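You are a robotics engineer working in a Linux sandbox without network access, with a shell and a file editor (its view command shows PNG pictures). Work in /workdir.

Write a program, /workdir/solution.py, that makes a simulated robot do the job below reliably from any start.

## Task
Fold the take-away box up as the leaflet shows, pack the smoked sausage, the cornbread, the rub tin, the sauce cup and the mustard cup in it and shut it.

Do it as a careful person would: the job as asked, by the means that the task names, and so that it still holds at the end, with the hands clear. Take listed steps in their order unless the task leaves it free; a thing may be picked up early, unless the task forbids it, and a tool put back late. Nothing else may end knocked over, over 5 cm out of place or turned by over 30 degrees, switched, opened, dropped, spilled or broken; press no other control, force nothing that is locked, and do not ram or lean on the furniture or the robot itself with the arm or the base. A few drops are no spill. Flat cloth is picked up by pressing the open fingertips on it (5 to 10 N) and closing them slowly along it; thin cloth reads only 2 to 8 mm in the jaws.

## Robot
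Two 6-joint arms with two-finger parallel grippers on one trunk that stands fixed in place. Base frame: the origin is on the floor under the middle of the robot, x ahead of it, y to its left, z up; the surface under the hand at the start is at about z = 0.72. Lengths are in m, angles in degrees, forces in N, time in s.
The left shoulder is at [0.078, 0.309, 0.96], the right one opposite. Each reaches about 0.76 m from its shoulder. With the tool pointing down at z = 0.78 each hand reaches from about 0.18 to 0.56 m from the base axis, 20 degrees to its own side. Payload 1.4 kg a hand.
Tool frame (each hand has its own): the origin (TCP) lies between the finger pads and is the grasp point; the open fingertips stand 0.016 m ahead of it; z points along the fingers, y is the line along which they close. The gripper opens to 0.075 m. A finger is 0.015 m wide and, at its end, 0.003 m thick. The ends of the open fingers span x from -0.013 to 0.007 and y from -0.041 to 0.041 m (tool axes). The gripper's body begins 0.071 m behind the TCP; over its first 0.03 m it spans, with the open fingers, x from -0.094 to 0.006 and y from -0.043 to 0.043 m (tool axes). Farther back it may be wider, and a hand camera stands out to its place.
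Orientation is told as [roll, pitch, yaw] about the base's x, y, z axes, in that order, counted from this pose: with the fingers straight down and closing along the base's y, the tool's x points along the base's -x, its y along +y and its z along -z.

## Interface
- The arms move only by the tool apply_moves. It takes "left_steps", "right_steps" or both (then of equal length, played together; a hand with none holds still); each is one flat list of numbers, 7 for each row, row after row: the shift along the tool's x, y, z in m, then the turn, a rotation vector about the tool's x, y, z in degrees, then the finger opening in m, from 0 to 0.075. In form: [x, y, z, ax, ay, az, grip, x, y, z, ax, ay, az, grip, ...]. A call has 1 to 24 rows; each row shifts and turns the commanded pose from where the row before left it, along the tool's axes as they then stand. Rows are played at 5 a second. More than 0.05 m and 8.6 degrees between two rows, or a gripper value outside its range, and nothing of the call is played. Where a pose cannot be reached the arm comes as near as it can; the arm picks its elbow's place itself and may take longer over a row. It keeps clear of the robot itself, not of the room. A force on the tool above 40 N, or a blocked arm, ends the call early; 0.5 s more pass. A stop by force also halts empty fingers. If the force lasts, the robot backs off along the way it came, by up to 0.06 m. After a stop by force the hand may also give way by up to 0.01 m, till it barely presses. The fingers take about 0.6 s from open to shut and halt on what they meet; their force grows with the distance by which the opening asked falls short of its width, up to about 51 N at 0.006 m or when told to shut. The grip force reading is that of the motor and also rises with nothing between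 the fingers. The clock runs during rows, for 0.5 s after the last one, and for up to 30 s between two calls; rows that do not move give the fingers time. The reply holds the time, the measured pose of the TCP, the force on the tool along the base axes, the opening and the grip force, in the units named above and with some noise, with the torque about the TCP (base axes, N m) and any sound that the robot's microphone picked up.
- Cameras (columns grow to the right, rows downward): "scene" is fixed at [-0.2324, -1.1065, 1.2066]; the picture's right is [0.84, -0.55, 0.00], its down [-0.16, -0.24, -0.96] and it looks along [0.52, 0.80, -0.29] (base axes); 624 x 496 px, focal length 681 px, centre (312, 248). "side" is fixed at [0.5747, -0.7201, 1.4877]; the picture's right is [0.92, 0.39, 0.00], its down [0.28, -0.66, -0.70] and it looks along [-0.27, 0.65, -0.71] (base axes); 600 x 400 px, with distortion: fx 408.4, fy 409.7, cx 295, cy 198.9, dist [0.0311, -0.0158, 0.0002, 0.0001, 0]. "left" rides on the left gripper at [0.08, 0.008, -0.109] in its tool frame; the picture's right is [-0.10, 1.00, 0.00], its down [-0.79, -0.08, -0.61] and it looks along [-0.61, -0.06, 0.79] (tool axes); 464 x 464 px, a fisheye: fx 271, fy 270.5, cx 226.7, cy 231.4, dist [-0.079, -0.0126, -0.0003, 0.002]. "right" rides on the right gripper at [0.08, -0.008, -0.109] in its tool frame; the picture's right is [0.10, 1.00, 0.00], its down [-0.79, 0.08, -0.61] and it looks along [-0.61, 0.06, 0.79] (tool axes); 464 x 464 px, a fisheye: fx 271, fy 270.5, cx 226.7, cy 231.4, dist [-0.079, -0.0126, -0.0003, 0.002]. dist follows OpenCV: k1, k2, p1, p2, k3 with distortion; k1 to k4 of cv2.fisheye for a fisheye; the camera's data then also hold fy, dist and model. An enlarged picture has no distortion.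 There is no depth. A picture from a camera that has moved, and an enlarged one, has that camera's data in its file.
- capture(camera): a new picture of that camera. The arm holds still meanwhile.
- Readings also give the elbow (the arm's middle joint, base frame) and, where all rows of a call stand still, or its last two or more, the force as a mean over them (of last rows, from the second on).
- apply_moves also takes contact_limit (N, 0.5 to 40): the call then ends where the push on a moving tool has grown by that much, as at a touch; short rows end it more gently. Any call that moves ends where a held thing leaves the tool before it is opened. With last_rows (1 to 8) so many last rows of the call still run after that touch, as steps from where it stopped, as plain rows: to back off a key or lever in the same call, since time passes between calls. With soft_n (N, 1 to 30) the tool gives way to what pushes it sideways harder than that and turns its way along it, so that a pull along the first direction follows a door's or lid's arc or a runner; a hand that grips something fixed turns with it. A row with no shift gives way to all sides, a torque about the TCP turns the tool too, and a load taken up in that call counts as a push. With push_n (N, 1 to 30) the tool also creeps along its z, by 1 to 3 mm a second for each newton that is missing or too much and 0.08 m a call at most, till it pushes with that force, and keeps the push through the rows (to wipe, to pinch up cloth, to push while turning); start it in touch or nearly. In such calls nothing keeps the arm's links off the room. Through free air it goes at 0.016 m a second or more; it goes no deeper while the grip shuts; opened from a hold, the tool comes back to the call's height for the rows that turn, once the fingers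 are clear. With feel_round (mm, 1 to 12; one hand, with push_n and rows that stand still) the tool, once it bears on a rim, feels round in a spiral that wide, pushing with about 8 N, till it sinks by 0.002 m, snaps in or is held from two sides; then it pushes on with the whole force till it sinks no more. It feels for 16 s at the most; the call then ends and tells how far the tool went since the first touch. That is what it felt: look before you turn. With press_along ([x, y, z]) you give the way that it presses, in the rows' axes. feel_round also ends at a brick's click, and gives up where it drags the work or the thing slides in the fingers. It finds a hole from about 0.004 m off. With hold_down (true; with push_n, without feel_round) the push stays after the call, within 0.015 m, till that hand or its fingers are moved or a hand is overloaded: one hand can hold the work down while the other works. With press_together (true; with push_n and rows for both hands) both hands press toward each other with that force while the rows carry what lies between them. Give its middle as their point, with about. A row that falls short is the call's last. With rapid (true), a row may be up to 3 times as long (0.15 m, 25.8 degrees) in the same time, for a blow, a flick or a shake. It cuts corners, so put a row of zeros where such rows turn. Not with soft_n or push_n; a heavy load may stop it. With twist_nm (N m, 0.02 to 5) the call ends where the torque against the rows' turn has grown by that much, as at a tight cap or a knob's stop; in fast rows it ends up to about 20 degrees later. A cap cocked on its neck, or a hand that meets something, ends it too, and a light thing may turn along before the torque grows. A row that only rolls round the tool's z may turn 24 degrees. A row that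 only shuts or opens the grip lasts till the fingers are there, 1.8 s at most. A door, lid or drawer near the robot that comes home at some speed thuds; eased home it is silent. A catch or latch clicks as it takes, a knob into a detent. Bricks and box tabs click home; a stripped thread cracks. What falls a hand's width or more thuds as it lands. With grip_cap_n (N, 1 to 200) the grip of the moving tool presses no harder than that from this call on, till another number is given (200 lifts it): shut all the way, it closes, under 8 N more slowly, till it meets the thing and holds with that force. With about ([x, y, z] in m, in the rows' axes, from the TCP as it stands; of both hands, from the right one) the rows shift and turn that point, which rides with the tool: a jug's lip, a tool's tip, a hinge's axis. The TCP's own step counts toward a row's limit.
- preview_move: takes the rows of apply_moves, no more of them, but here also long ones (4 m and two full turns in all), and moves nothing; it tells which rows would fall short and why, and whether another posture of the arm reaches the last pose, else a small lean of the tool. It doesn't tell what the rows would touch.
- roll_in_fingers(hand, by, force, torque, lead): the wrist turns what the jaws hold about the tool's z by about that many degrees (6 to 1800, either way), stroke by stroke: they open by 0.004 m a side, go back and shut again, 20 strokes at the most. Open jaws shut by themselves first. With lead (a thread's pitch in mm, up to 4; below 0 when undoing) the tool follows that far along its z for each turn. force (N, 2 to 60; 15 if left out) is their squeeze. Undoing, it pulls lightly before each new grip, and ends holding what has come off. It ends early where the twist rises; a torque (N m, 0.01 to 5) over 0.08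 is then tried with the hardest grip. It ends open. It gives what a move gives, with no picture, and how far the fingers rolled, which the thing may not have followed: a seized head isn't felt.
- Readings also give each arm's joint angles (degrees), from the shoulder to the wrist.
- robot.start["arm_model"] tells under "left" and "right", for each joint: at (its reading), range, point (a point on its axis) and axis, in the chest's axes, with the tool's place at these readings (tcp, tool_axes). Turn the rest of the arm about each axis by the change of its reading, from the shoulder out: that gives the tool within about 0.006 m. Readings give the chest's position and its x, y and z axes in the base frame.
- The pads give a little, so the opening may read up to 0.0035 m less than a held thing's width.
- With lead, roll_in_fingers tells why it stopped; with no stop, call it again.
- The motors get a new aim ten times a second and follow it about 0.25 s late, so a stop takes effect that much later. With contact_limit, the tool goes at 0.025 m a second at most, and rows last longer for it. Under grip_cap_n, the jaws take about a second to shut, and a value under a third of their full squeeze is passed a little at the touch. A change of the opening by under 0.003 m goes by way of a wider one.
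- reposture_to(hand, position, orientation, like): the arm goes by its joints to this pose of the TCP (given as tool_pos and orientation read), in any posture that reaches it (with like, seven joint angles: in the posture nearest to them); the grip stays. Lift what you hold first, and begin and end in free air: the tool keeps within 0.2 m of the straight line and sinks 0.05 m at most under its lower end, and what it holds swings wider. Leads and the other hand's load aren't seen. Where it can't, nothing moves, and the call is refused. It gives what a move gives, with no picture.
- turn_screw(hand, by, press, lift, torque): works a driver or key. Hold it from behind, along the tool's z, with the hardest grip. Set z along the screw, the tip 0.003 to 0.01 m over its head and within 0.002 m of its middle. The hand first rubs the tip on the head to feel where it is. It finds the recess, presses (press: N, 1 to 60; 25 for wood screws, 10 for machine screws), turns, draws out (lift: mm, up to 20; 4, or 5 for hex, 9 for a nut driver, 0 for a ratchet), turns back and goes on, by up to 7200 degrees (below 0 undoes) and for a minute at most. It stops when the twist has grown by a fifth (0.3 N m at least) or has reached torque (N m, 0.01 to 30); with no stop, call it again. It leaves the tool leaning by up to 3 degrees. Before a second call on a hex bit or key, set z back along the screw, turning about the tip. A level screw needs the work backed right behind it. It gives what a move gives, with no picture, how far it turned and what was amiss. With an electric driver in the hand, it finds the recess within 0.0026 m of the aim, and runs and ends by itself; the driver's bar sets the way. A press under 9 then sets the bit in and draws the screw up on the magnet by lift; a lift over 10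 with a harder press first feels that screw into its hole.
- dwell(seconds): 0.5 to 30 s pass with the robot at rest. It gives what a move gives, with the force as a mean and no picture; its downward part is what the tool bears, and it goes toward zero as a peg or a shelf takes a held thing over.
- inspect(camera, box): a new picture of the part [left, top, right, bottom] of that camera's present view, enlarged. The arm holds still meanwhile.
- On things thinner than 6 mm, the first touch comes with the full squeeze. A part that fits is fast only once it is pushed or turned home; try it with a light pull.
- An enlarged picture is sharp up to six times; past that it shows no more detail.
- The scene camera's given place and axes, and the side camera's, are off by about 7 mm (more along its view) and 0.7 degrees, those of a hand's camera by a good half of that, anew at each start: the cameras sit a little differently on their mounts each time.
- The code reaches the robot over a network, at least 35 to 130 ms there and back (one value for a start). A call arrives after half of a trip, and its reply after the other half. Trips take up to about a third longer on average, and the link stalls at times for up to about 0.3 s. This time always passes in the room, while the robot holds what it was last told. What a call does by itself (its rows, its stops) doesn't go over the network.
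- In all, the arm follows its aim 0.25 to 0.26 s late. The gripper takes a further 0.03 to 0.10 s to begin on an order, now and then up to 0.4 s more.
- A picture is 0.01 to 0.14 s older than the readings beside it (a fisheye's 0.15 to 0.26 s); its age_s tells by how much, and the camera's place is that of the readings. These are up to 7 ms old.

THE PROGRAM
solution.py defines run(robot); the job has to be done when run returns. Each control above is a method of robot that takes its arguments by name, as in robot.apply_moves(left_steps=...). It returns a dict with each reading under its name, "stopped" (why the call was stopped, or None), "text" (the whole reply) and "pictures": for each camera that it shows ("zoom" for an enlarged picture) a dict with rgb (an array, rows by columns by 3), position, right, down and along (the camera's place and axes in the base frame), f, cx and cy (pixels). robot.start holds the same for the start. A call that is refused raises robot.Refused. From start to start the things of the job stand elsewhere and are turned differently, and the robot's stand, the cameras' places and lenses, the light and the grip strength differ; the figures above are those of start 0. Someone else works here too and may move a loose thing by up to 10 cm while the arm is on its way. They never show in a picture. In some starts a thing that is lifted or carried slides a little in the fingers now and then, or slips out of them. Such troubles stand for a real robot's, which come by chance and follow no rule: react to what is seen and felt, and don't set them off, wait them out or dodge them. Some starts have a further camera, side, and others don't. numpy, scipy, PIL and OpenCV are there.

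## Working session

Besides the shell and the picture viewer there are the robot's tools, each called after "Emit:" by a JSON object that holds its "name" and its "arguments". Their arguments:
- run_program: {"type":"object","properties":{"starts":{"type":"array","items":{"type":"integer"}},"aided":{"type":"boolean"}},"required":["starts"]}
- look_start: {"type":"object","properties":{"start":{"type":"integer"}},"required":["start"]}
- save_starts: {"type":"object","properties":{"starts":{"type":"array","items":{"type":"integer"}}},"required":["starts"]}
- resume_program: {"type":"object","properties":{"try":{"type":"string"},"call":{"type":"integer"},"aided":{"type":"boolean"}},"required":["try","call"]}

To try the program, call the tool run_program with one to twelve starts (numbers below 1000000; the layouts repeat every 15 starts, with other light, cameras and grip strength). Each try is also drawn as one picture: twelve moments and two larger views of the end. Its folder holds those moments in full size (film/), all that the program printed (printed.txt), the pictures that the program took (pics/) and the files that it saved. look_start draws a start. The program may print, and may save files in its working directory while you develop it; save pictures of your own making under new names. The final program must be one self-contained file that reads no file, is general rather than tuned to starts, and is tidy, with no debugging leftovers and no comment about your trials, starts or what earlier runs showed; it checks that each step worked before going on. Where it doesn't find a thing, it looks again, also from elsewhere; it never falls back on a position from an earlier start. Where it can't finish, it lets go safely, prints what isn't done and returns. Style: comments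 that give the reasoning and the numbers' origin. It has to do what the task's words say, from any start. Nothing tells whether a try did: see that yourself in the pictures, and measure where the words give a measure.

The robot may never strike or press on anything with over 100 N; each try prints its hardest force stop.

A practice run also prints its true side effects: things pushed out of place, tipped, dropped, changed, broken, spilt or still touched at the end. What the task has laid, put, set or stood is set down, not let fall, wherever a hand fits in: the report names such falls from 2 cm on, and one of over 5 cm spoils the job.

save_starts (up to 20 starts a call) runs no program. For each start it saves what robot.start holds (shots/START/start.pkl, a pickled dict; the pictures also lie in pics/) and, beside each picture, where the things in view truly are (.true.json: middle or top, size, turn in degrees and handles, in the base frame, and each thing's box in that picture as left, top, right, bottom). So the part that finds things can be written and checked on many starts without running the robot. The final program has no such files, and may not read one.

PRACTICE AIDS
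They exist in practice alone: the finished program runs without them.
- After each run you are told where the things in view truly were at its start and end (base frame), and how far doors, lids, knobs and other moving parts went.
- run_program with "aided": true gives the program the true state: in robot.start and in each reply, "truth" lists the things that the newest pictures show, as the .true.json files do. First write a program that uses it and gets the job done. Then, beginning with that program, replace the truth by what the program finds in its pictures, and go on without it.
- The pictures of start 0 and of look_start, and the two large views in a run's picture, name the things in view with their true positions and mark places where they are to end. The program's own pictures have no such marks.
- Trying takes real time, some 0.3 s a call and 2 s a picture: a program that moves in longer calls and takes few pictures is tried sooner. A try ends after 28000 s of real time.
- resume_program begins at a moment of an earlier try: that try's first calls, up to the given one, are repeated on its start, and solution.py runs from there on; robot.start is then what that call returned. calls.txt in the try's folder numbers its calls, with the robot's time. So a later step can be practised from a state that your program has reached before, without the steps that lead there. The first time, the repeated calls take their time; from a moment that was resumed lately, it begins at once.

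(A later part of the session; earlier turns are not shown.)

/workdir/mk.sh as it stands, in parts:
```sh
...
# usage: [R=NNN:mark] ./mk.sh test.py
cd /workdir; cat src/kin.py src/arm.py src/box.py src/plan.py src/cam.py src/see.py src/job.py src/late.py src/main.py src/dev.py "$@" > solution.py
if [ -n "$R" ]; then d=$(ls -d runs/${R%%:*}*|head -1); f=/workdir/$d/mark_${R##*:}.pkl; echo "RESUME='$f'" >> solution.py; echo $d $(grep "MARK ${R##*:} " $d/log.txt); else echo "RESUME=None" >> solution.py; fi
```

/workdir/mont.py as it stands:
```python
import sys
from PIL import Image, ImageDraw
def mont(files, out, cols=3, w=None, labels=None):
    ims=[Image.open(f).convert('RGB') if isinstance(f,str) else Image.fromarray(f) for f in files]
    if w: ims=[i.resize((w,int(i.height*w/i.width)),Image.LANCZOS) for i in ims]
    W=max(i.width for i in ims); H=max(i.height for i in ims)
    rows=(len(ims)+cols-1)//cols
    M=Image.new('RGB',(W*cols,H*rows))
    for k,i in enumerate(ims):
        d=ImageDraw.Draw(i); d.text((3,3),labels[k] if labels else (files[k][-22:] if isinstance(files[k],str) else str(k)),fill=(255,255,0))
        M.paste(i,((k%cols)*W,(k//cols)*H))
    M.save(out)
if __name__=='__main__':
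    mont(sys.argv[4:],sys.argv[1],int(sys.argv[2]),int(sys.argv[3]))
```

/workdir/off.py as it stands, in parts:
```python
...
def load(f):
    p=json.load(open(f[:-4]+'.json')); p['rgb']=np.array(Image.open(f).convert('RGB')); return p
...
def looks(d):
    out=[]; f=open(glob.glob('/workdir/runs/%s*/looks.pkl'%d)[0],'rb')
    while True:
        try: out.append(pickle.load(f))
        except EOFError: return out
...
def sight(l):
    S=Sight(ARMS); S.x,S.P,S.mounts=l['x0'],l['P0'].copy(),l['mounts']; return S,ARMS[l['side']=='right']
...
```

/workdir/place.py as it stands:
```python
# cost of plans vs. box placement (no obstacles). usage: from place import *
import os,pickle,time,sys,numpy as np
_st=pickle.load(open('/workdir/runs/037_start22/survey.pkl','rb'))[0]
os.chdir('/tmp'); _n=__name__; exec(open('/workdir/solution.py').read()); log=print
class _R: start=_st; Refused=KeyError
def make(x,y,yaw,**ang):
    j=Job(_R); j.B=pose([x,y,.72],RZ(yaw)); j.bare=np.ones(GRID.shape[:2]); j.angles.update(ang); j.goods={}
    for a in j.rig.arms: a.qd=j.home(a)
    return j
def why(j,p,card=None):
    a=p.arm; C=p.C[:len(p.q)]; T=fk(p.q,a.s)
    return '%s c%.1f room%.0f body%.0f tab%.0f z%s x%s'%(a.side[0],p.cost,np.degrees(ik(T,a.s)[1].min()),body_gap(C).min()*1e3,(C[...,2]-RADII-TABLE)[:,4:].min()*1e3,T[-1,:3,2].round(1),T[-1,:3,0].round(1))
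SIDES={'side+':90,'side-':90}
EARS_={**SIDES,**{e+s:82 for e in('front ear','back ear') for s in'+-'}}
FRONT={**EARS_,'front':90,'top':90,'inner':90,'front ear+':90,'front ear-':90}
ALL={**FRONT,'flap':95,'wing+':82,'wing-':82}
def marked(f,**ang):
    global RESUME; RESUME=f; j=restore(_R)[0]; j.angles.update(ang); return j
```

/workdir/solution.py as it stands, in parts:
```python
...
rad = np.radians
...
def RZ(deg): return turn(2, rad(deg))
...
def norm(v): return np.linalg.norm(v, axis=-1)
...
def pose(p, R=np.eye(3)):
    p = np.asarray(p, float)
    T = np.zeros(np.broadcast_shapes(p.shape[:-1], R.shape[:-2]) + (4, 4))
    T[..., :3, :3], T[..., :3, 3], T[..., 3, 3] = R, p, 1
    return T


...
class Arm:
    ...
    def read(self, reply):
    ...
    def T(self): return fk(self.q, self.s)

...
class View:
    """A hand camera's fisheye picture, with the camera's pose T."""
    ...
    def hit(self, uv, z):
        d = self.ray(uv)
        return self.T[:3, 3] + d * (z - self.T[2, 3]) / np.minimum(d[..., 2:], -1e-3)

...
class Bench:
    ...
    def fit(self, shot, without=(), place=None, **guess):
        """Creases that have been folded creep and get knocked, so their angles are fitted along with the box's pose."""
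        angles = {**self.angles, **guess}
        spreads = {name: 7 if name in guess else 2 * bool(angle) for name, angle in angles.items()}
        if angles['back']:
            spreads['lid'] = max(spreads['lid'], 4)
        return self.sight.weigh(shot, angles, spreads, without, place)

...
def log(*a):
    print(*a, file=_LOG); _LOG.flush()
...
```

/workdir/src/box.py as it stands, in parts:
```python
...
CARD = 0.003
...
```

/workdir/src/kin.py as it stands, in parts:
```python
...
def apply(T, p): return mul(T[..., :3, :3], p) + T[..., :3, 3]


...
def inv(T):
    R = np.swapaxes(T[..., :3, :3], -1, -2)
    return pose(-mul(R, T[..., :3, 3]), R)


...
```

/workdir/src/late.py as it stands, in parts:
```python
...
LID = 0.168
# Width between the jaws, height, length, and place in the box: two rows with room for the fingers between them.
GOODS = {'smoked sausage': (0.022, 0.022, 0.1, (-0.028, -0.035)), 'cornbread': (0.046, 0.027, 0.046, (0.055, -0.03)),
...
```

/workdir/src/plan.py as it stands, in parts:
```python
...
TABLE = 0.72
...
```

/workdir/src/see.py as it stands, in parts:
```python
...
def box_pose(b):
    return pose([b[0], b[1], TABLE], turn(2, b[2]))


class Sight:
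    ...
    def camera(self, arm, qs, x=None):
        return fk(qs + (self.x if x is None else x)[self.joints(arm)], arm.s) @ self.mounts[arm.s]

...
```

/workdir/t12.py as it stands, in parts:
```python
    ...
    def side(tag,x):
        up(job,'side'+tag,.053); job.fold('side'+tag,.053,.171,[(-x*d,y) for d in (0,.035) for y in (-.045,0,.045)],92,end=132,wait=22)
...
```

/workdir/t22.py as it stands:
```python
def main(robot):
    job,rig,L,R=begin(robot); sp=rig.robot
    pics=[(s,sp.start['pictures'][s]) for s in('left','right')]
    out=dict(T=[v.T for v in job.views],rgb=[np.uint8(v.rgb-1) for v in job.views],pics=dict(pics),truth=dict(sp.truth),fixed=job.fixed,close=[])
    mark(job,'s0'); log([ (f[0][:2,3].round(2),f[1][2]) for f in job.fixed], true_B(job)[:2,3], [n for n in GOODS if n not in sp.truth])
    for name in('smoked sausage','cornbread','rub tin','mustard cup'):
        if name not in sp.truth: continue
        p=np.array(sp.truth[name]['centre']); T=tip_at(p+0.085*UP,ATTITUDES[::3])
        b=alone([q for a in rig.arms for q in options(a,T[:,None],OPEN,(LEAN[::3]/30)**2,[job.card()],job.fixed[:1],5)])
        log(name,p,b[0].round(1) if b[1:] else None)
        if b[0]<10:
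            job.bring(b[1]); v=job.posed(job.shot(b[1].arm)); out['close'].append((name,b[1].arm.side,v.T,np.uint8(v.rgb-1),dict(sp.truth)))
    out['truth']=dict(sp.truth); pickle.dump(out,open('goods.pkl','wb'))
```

View /workdir/tmp/a.png

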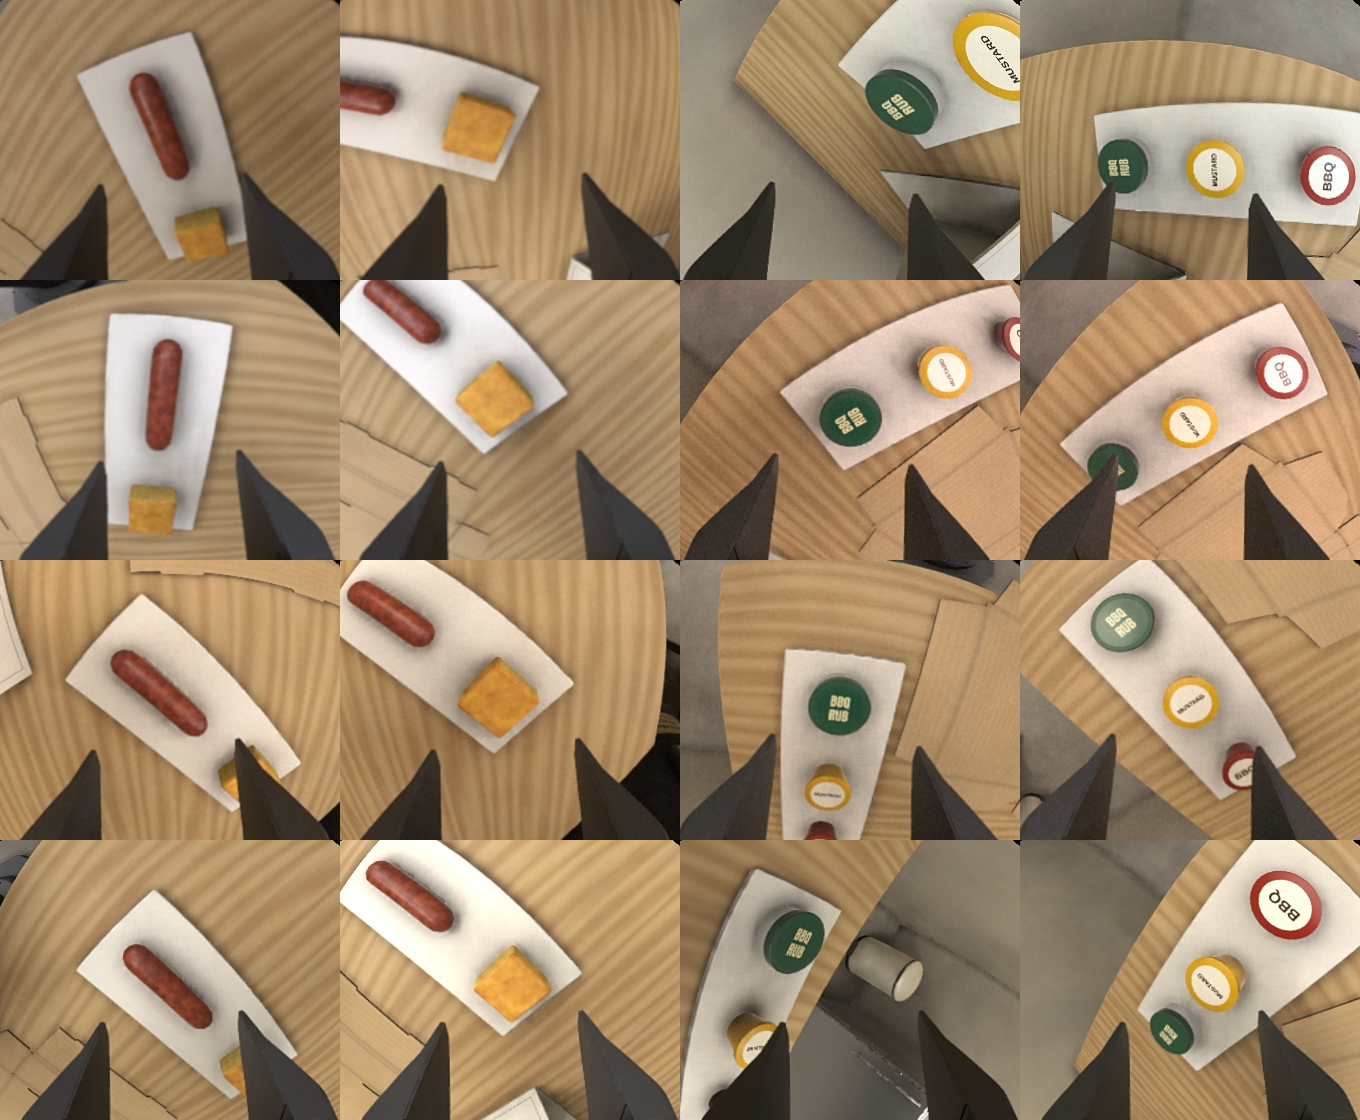

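```bash
cd /workdir; cat > src/goods.py <<'E'


# ---------------------------------------------------------------- the goods

def oval(length, width, radius):
    """A rectangle's outline with rounded corners."""
    a = rad(np.arange(7.5, 360, 15))
    way = np.c_[np.cos(a), np.sin(a)]
    return np.sign(way) * (np.array([length, width]) / 2 - radius) + radius * way


class Good:
    """What one of the goods looks like (an outline at the height `crown`, tapering to the foot), and its place in the box."""

    def __init__(self, colour, size, radius, slot, turn=0, crown=1.0, taper=1.0, label=False):
        self.colour, self.size, self.slot, self.turn, self.label = colour, np.array(size), np.array(slot), turn, label
        self.outline, self.crown, self.taper = oval(*size[:2], radius), crown * size[2], taper

    def cuboid(self, T):
        return T @ pose([0, 0, self.size[2] / 2]), self.size / 2


# Sizes in m. turn: the angle after which it looks the same again, 0 if round. The slots keep 0.02 m from where wings and
# flap come down, leave room for the fingers, and put no two things of one colour side by side.
GOODS = {'smoked sausage': Good('red', (0.1, 0.022, 0.022), 0.011, (0, 0.061), turn=180, crown=0.5),
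         'rub tin': Good('green', (0.049, 0.049, 0.022), 0.0245, (0.038, 0.017), taper=0),
         'mustard cup': Good('yellow', (0.044, 0.044, 0.028), 0.022, (-0.038, 0.017), taper=0.75, label=True),
         'cornbread': Good('yellow', (0.046, 0.046, 0.027), 0.004, (0.038, -0.038), turn=90),
         'sauce cup': Good('red', (0.044, 0.044, 0.028), 0.022, (-0.038, -0.036), taper=0.75, label=True)}
BOARD = 0.728


def colours(view):
    """Masks of the goods' colours. They are told against the wood and card in the same picture, whatever its cast."""
    logs = np.log(cv2.GaussianBlur(view.rgb, (0, 0), 0.8))
    logs -= np.median(logs[view.warm > 0], 0) if view.warm.sum() > 2000 else np.log([175, 135, 92])
    light, green, blue = logs[..., 0], logs[..., 1] - logs[..., 0], logs[..., 2] - logs[..., 0]
    return {'red': (green < -0.22) & (blue - green > -0.05) & (light > -1.4),
            'green': (green > 0.42) & (blue - green < 0.36) & (logs[..., 1] > -1.5),
            'yellow': (blue - green < np.interp(light, [-0.6, -0.1], [-0.36, -0.22])) & (light > -0.8),
            'white': (blue > 0.3) & (logs[..., 2] > 0.3)}


def sightings(view, name, foot):
    """Where this good may stand in a view, were its foot at that height: (how well the outlines agree, pose) for each blot
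    of its colour. The outlines are compared in the level plane through its crown."""
    good, masks, found = GOODS[name], colours(view), []
    eye, level = view.T[:3, 3], foot + good.crown
    mask = cv2.morphologyEx(np.uint8(masks[good.colour]), cv2.MORPH_CLOSE, np.ones((3, 3)))
    for rim in cv2.findContours(mask, cv2.RETR_EXTERNAL, cv2.CHAIN_APPROX_NONE)[0]:
        hull = cv2.convexHull(rim)
        if not 150 < cv2.contourArea(hull) < 20000:
            continue
        inside = cv2.fillPoly(np.zeros(mask.shape, np.uint8), [hull], 1) > 0
        white = masks['white'][inside].mean()
        if (mask[inside] | masks['white'][inside]).mean() < 0.65 or (good.colour != 'green' and (white > 0.15) != good.label):
            continue
        seen = cv2.convexHull(np.float32(view.hit(np.float64(hull[:, 0]), level)[:, :2] * 1e3))[:, 0]
        middle, fits = centroid(seen), []
        aside = (eye[:2] * 1e3 - middle) * good.crown / (eye[2] - foot)
        for yaw in range(0, good.turn or 1, 2):
            top = good.outline @ RZ(yaw)[:2, :2].T * 1e3
            # A lying cylinder shows a little wider from aside; an upright thing shows its wall down to the foot.
            parts = [top + 0.3 * aside, top - 0.3 * aside] if good.crown < good.size[2] else [top, good.taper * top + aside * bool(good.taper)]
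            shape = cv2.convexHull(np.float32(np.concatenate(parts)))[:, 0]
            place = middle - centroid(shape)
            both = cv2.intersectConvexConvex(np.float32(shape + place - middle), np.float32(seen - middle))[0]
            fits.append((both / (cv2.contourArea(shape) + cv2.contourArea(seen) - both), pose([*place / 1e3, foot], RZ(yaw))))
        found.append(max(fits, key=lambda fit: fit[0]))
    return found


def centroid(polygon):
    m = cv2.moments(polygon)
    return np.array([m['m10'], m['m01']]) / max(m['m00'], 1e-9)
E
cat mk.sh; sed -i 's#src/see.py#src/see.py src/goods.py#; s#see,job#see,goods,job#' mk.sh; python - <<'E'
s=open('/workdir/src/late.py').read()
a=s.index("# Width between the jaws"); b=s.index("MEET =")
s=s[:a]+s[b:]
open('/workdir/src/late.py','w').write(s)
E
./mk.sh t22.py; grep -c "def sightings" solution.py; cat > tmp/g1.py <<'E'
import sys; sys.path.insert(0,'/workdir')
exec(open('/workdir/place.py').read())
def V(d,side,T,rgb): return View({**d['pics'][side],'rgb':rgb},T)
for s in (0,2,3,5,9,10,11,13):
    d=pickle.load(open('/workdir/runs/076_start%d/goods.pkl'%s,'rb')); o=[]
    views=[V(d,('left','right')[i%2],T,rgb) for i,(T,rgb) in enumerate(zip(d['T'],d['rgb']))]
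    close=[V(d,c[1],c[2],c[3]) for c in d['close']]
    for name in GOODS:
        t=d['truth'][name]; p=np.array(t['centre'][:2])
        for tag,vs in(('s',views),('c',close)):
            f=[x for v in vs for x in sightings(v,name,BOARD)]
            good=sorted([x for x in f if norm(x[1][:2,3]-p)<.04],key=lambda x:-x[0]); bad=[x[0] for x in f if norm(x[1][:2,3]-p)>=.04]
            e=''
            if good and tag=='c':
                e=' e%s'%((good[0][1][:2,3]-p)*1e3).round().astype(int)
                if GOODS[name].turn: k=GOODS[name].turn; e+=' y%.0f'%((np.degrees(np.arctan2(good[0][1][1,0],good[0][1][0,0]))-t['yaw']+k/2)%k-k/2)
            o.append('%s%s%s%s'%(name[:3]+':' if tag=='s' else '',','.join('%.0f'%(x[0]*100) for x in good[:3]) or '-',e,' X%.0f'%(100*max(bad)) if bad and max(bad)>.4 else ''))
    print(s,' '.join(o))
E
python tmp/g1.py
```

```text
#!/bin/bash
# usage: [R=NNN:mark] ./mk.sh test.py
cd /workdir; cat src/kin.py src/arm.py src/box.py src/plan.py src/cam.py src/see.py src/job.py src/late.py src/main.py src/dev.py "$@" > solution.py
if [ -n "$R" ]; then d=$(ls -d runs/${R%%:*}*|head -1); f=/workdir/$d/mark_${R##*:}.pkl; echo "RESUME='$f'" >> solution.py; echo $d $(grep "MARK ${R##*:} " $d/log.txt); else echo "RESUME=None" >> solution.py; fi
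1
0 smo:85,82,80 95,56 e[ 2 -8] y0 rub:83,78 92 e[-7 -8] mus:84,77 90,67 e[-5 -8] cor:73,72,71 86,85 e[ 2 -9] y-6 sau:80,78 82 e[-4 -9]
2 smo:84,73,70 93,89 e[-8  2] y0 rub:78 96,84 e[0 1] mus:50 94,90 e[-1  2] cor:79,73,71 85,78 e[-5  0] y-6 sau:76,60,60 96 e[-5  1]
3 smo:92,85,84 96,64 e[ 0 -1] y0 rub:84,82,74 99,49 e[ 0 -5] mus:80,59,55 98,93 e[-1 -4] cor:79,79,77 87,29 e[-2  3] y2 sau:85,76 95,27 e[-3 -4]
5 smo:88,79,78 93,92 e[-18   2] y2 rub:80,75 96 e[-3  9] mus:86,86,55 90,90 e[-4 10] cor:72,72,70 80,79 e[-16   4] y2 sau:93,91 91,80 e[-6  6]
9 smo:86,86,80 96,94 e[6 9] y1 rub:85,74 91 e[9 2] mus:75,54 90 e[9 1] cor:82,77 84,17,9 e[5 7] y9 sau:60 -
10 smo:91,89,88 95,52 e[-19   3] y0 rub:80,74 93,93 e[-8  4] mus:83,80 88,77 e[-10   6] cor:81,76,75 85,84 e[-17   3] y-4 sau:90,86,68 80,75 e[-14   5]
11 smo:76,74 95,79 e[-11  11] y1 rub:84,77 96,33,14 e[2 7] mus:52,51 92,89 e[1 7] cor:72,69,69 83,29 e[-6 13] y5 sau:78,74,74 90,80 e[-1  4]
13 smo:92,85 97,96 e[ 7 -1] y0 rub:- 95,89 e[22 -3] mus:- - cor:84,77 X56 85,27 e[12  1] y-6 sau:74 -
```

```bash
cd /workdir; sed -n 1,14p off.py; cat > tmp/g2.py <<'E'
import sys; sys.path.insert(0,'/workdir')
exec(open('/workdir/off.py').read().split("if __name__")[0])
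ims=[]
L=looks('074_start20')+looks('069_start20')[-6:]
for l in L[1:]:
    S=sight(l); S=S[0] if isinstance(S,tuple) else S
    arm=[a for a in S.arms if a.side==l['side']][0]; v=View(l['pic'],S.camera(arm,l['qs'])); B=box_pose(S.x[12:]); o=[]
    for name in GOODS:
        f=sorted(sightings(v,name,TABLE+CARD),key=lambda x:-x[0])
        o.append(name[:3]+' '+' '.join('%.0f%s'%(x[0]*100,(apply(inv(B),x[1][:3,3])[:2]*1e3).round().astype(int)) for x in f[:2]))
    print(l['n'],l['side'],' | '.join(o))
    m=colours(v); im=np.uint8(v.rgb-1)
    for k,c in(('red',(255,0,255)),('green',(0,255,0)),('yellow',(0,255,255))):
        cv2.drawContours(im,cv2.findContours(np.uint8(m[k]),cv2.RETR_LIST,cv2.CHAIN_APPROX_NONE)[0],-1,c,1)
    ims.append(im[:340])
cv2.imwrite('/workdir/tmp/a.png',np.vstack([np.hstack(ims[:3]),np.hstack(ims[3:6])])[...,::-1])
E
python tmp/g2.py
```

```text
import json, glob, pickle, sys, time
from PIL import Image
for _f in ('kin','arm','box','plan','cam','see'): exec(open('/workdir/src/%s.py'%_f).read())
np.set_printoptions(precision=4, suppress=True, linewidth=200)
def load(f):
    p=json.load(open(f[:-4]+'.json')); p['rgb']=np.array(Image.open(f).convert('RGB')); return p
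from mont import mont
def log(*a): print(*a)
def looks(d):
    out=[]; f=open(glob.glob('/workdir/runs/%s*/looks.pkl'%d)[0],'rb')
    while True:
        try: out.append(pickle.load(f))
        except EOFError: return out
class A_:Traceback (most recent call last):
  File "/workdir/tmp/g2.py", line 8, in <module>
    for name in GOODS:
                ^^^^^
NameError: name 'GOODS' is not defined
```

View /workdir/tmp/a.png

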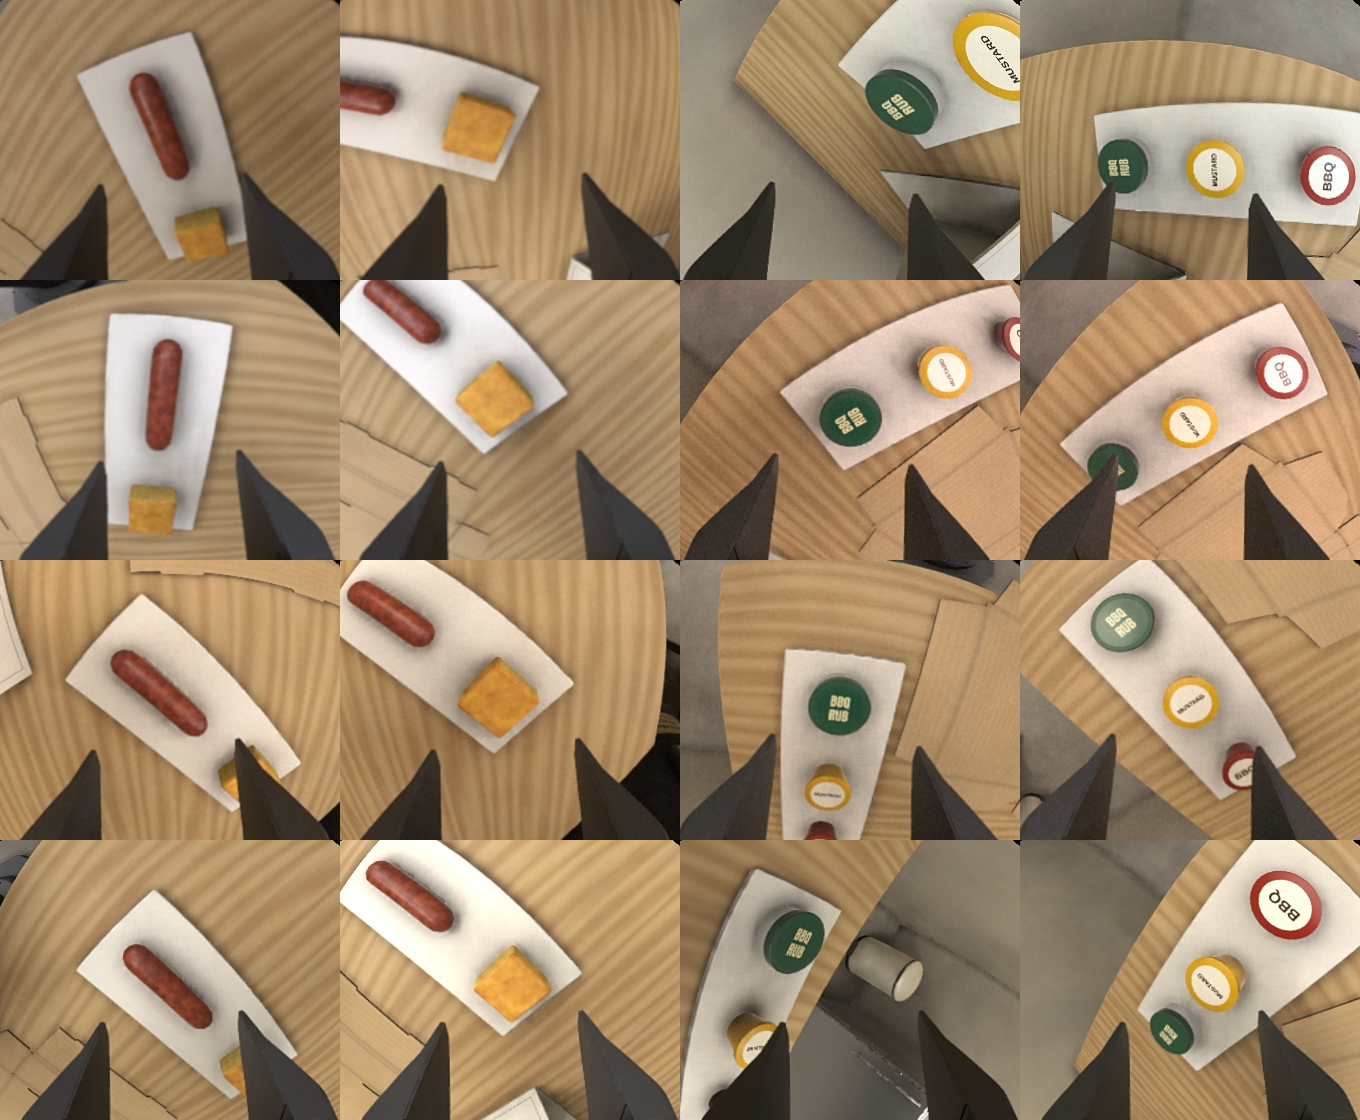

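```bash
cd /workdir; sed -i "s/'cam','see')/'cam','see','goods')/" off.py; python tmp/g2.py
```

```text
768 left smo 59[-28 -35] | rub 87[-8 34] | mus 91[-76  39] | cor 86[ 48 -37] | sau 83[42 43]
772 left smo 75[-27 -40] | rub 86[-2 27] | mus 89[-69  34] | cor 79[ 51 -41] | sau 72[45 40]
778 right smo 75[-18 -56] | rub 89[-2 34] | mus 83[-68  29] | cor 89[ 55 -52] | sau 67[47 26]
800 right smo 75[-31 -51] | rub 87[-9 27] | mus 91[-76  29] | cor 89[ 48 -49] | sau 93[42 32]
762 left smo  | rub  | mus  | cor 35[-65  59] | sau 
767 right smo 66[-23 -52] | rub 90[-4 35] | mus 84[-71  30] | cor 82[ 51 -45] | sau 73[45 29]
786 right smo  | rub  | mus  | cor  | sau 
790 left smo 79[-16 -17] | rub 86[ 1 56] | mus  | cor 69[ 68 -11] 42[-64  68] | sau 74[61 70]
793 right smo  | rub  | mus  | cor  | sau 
797 right smo  | rub  | mus  | cor  | sau 
```

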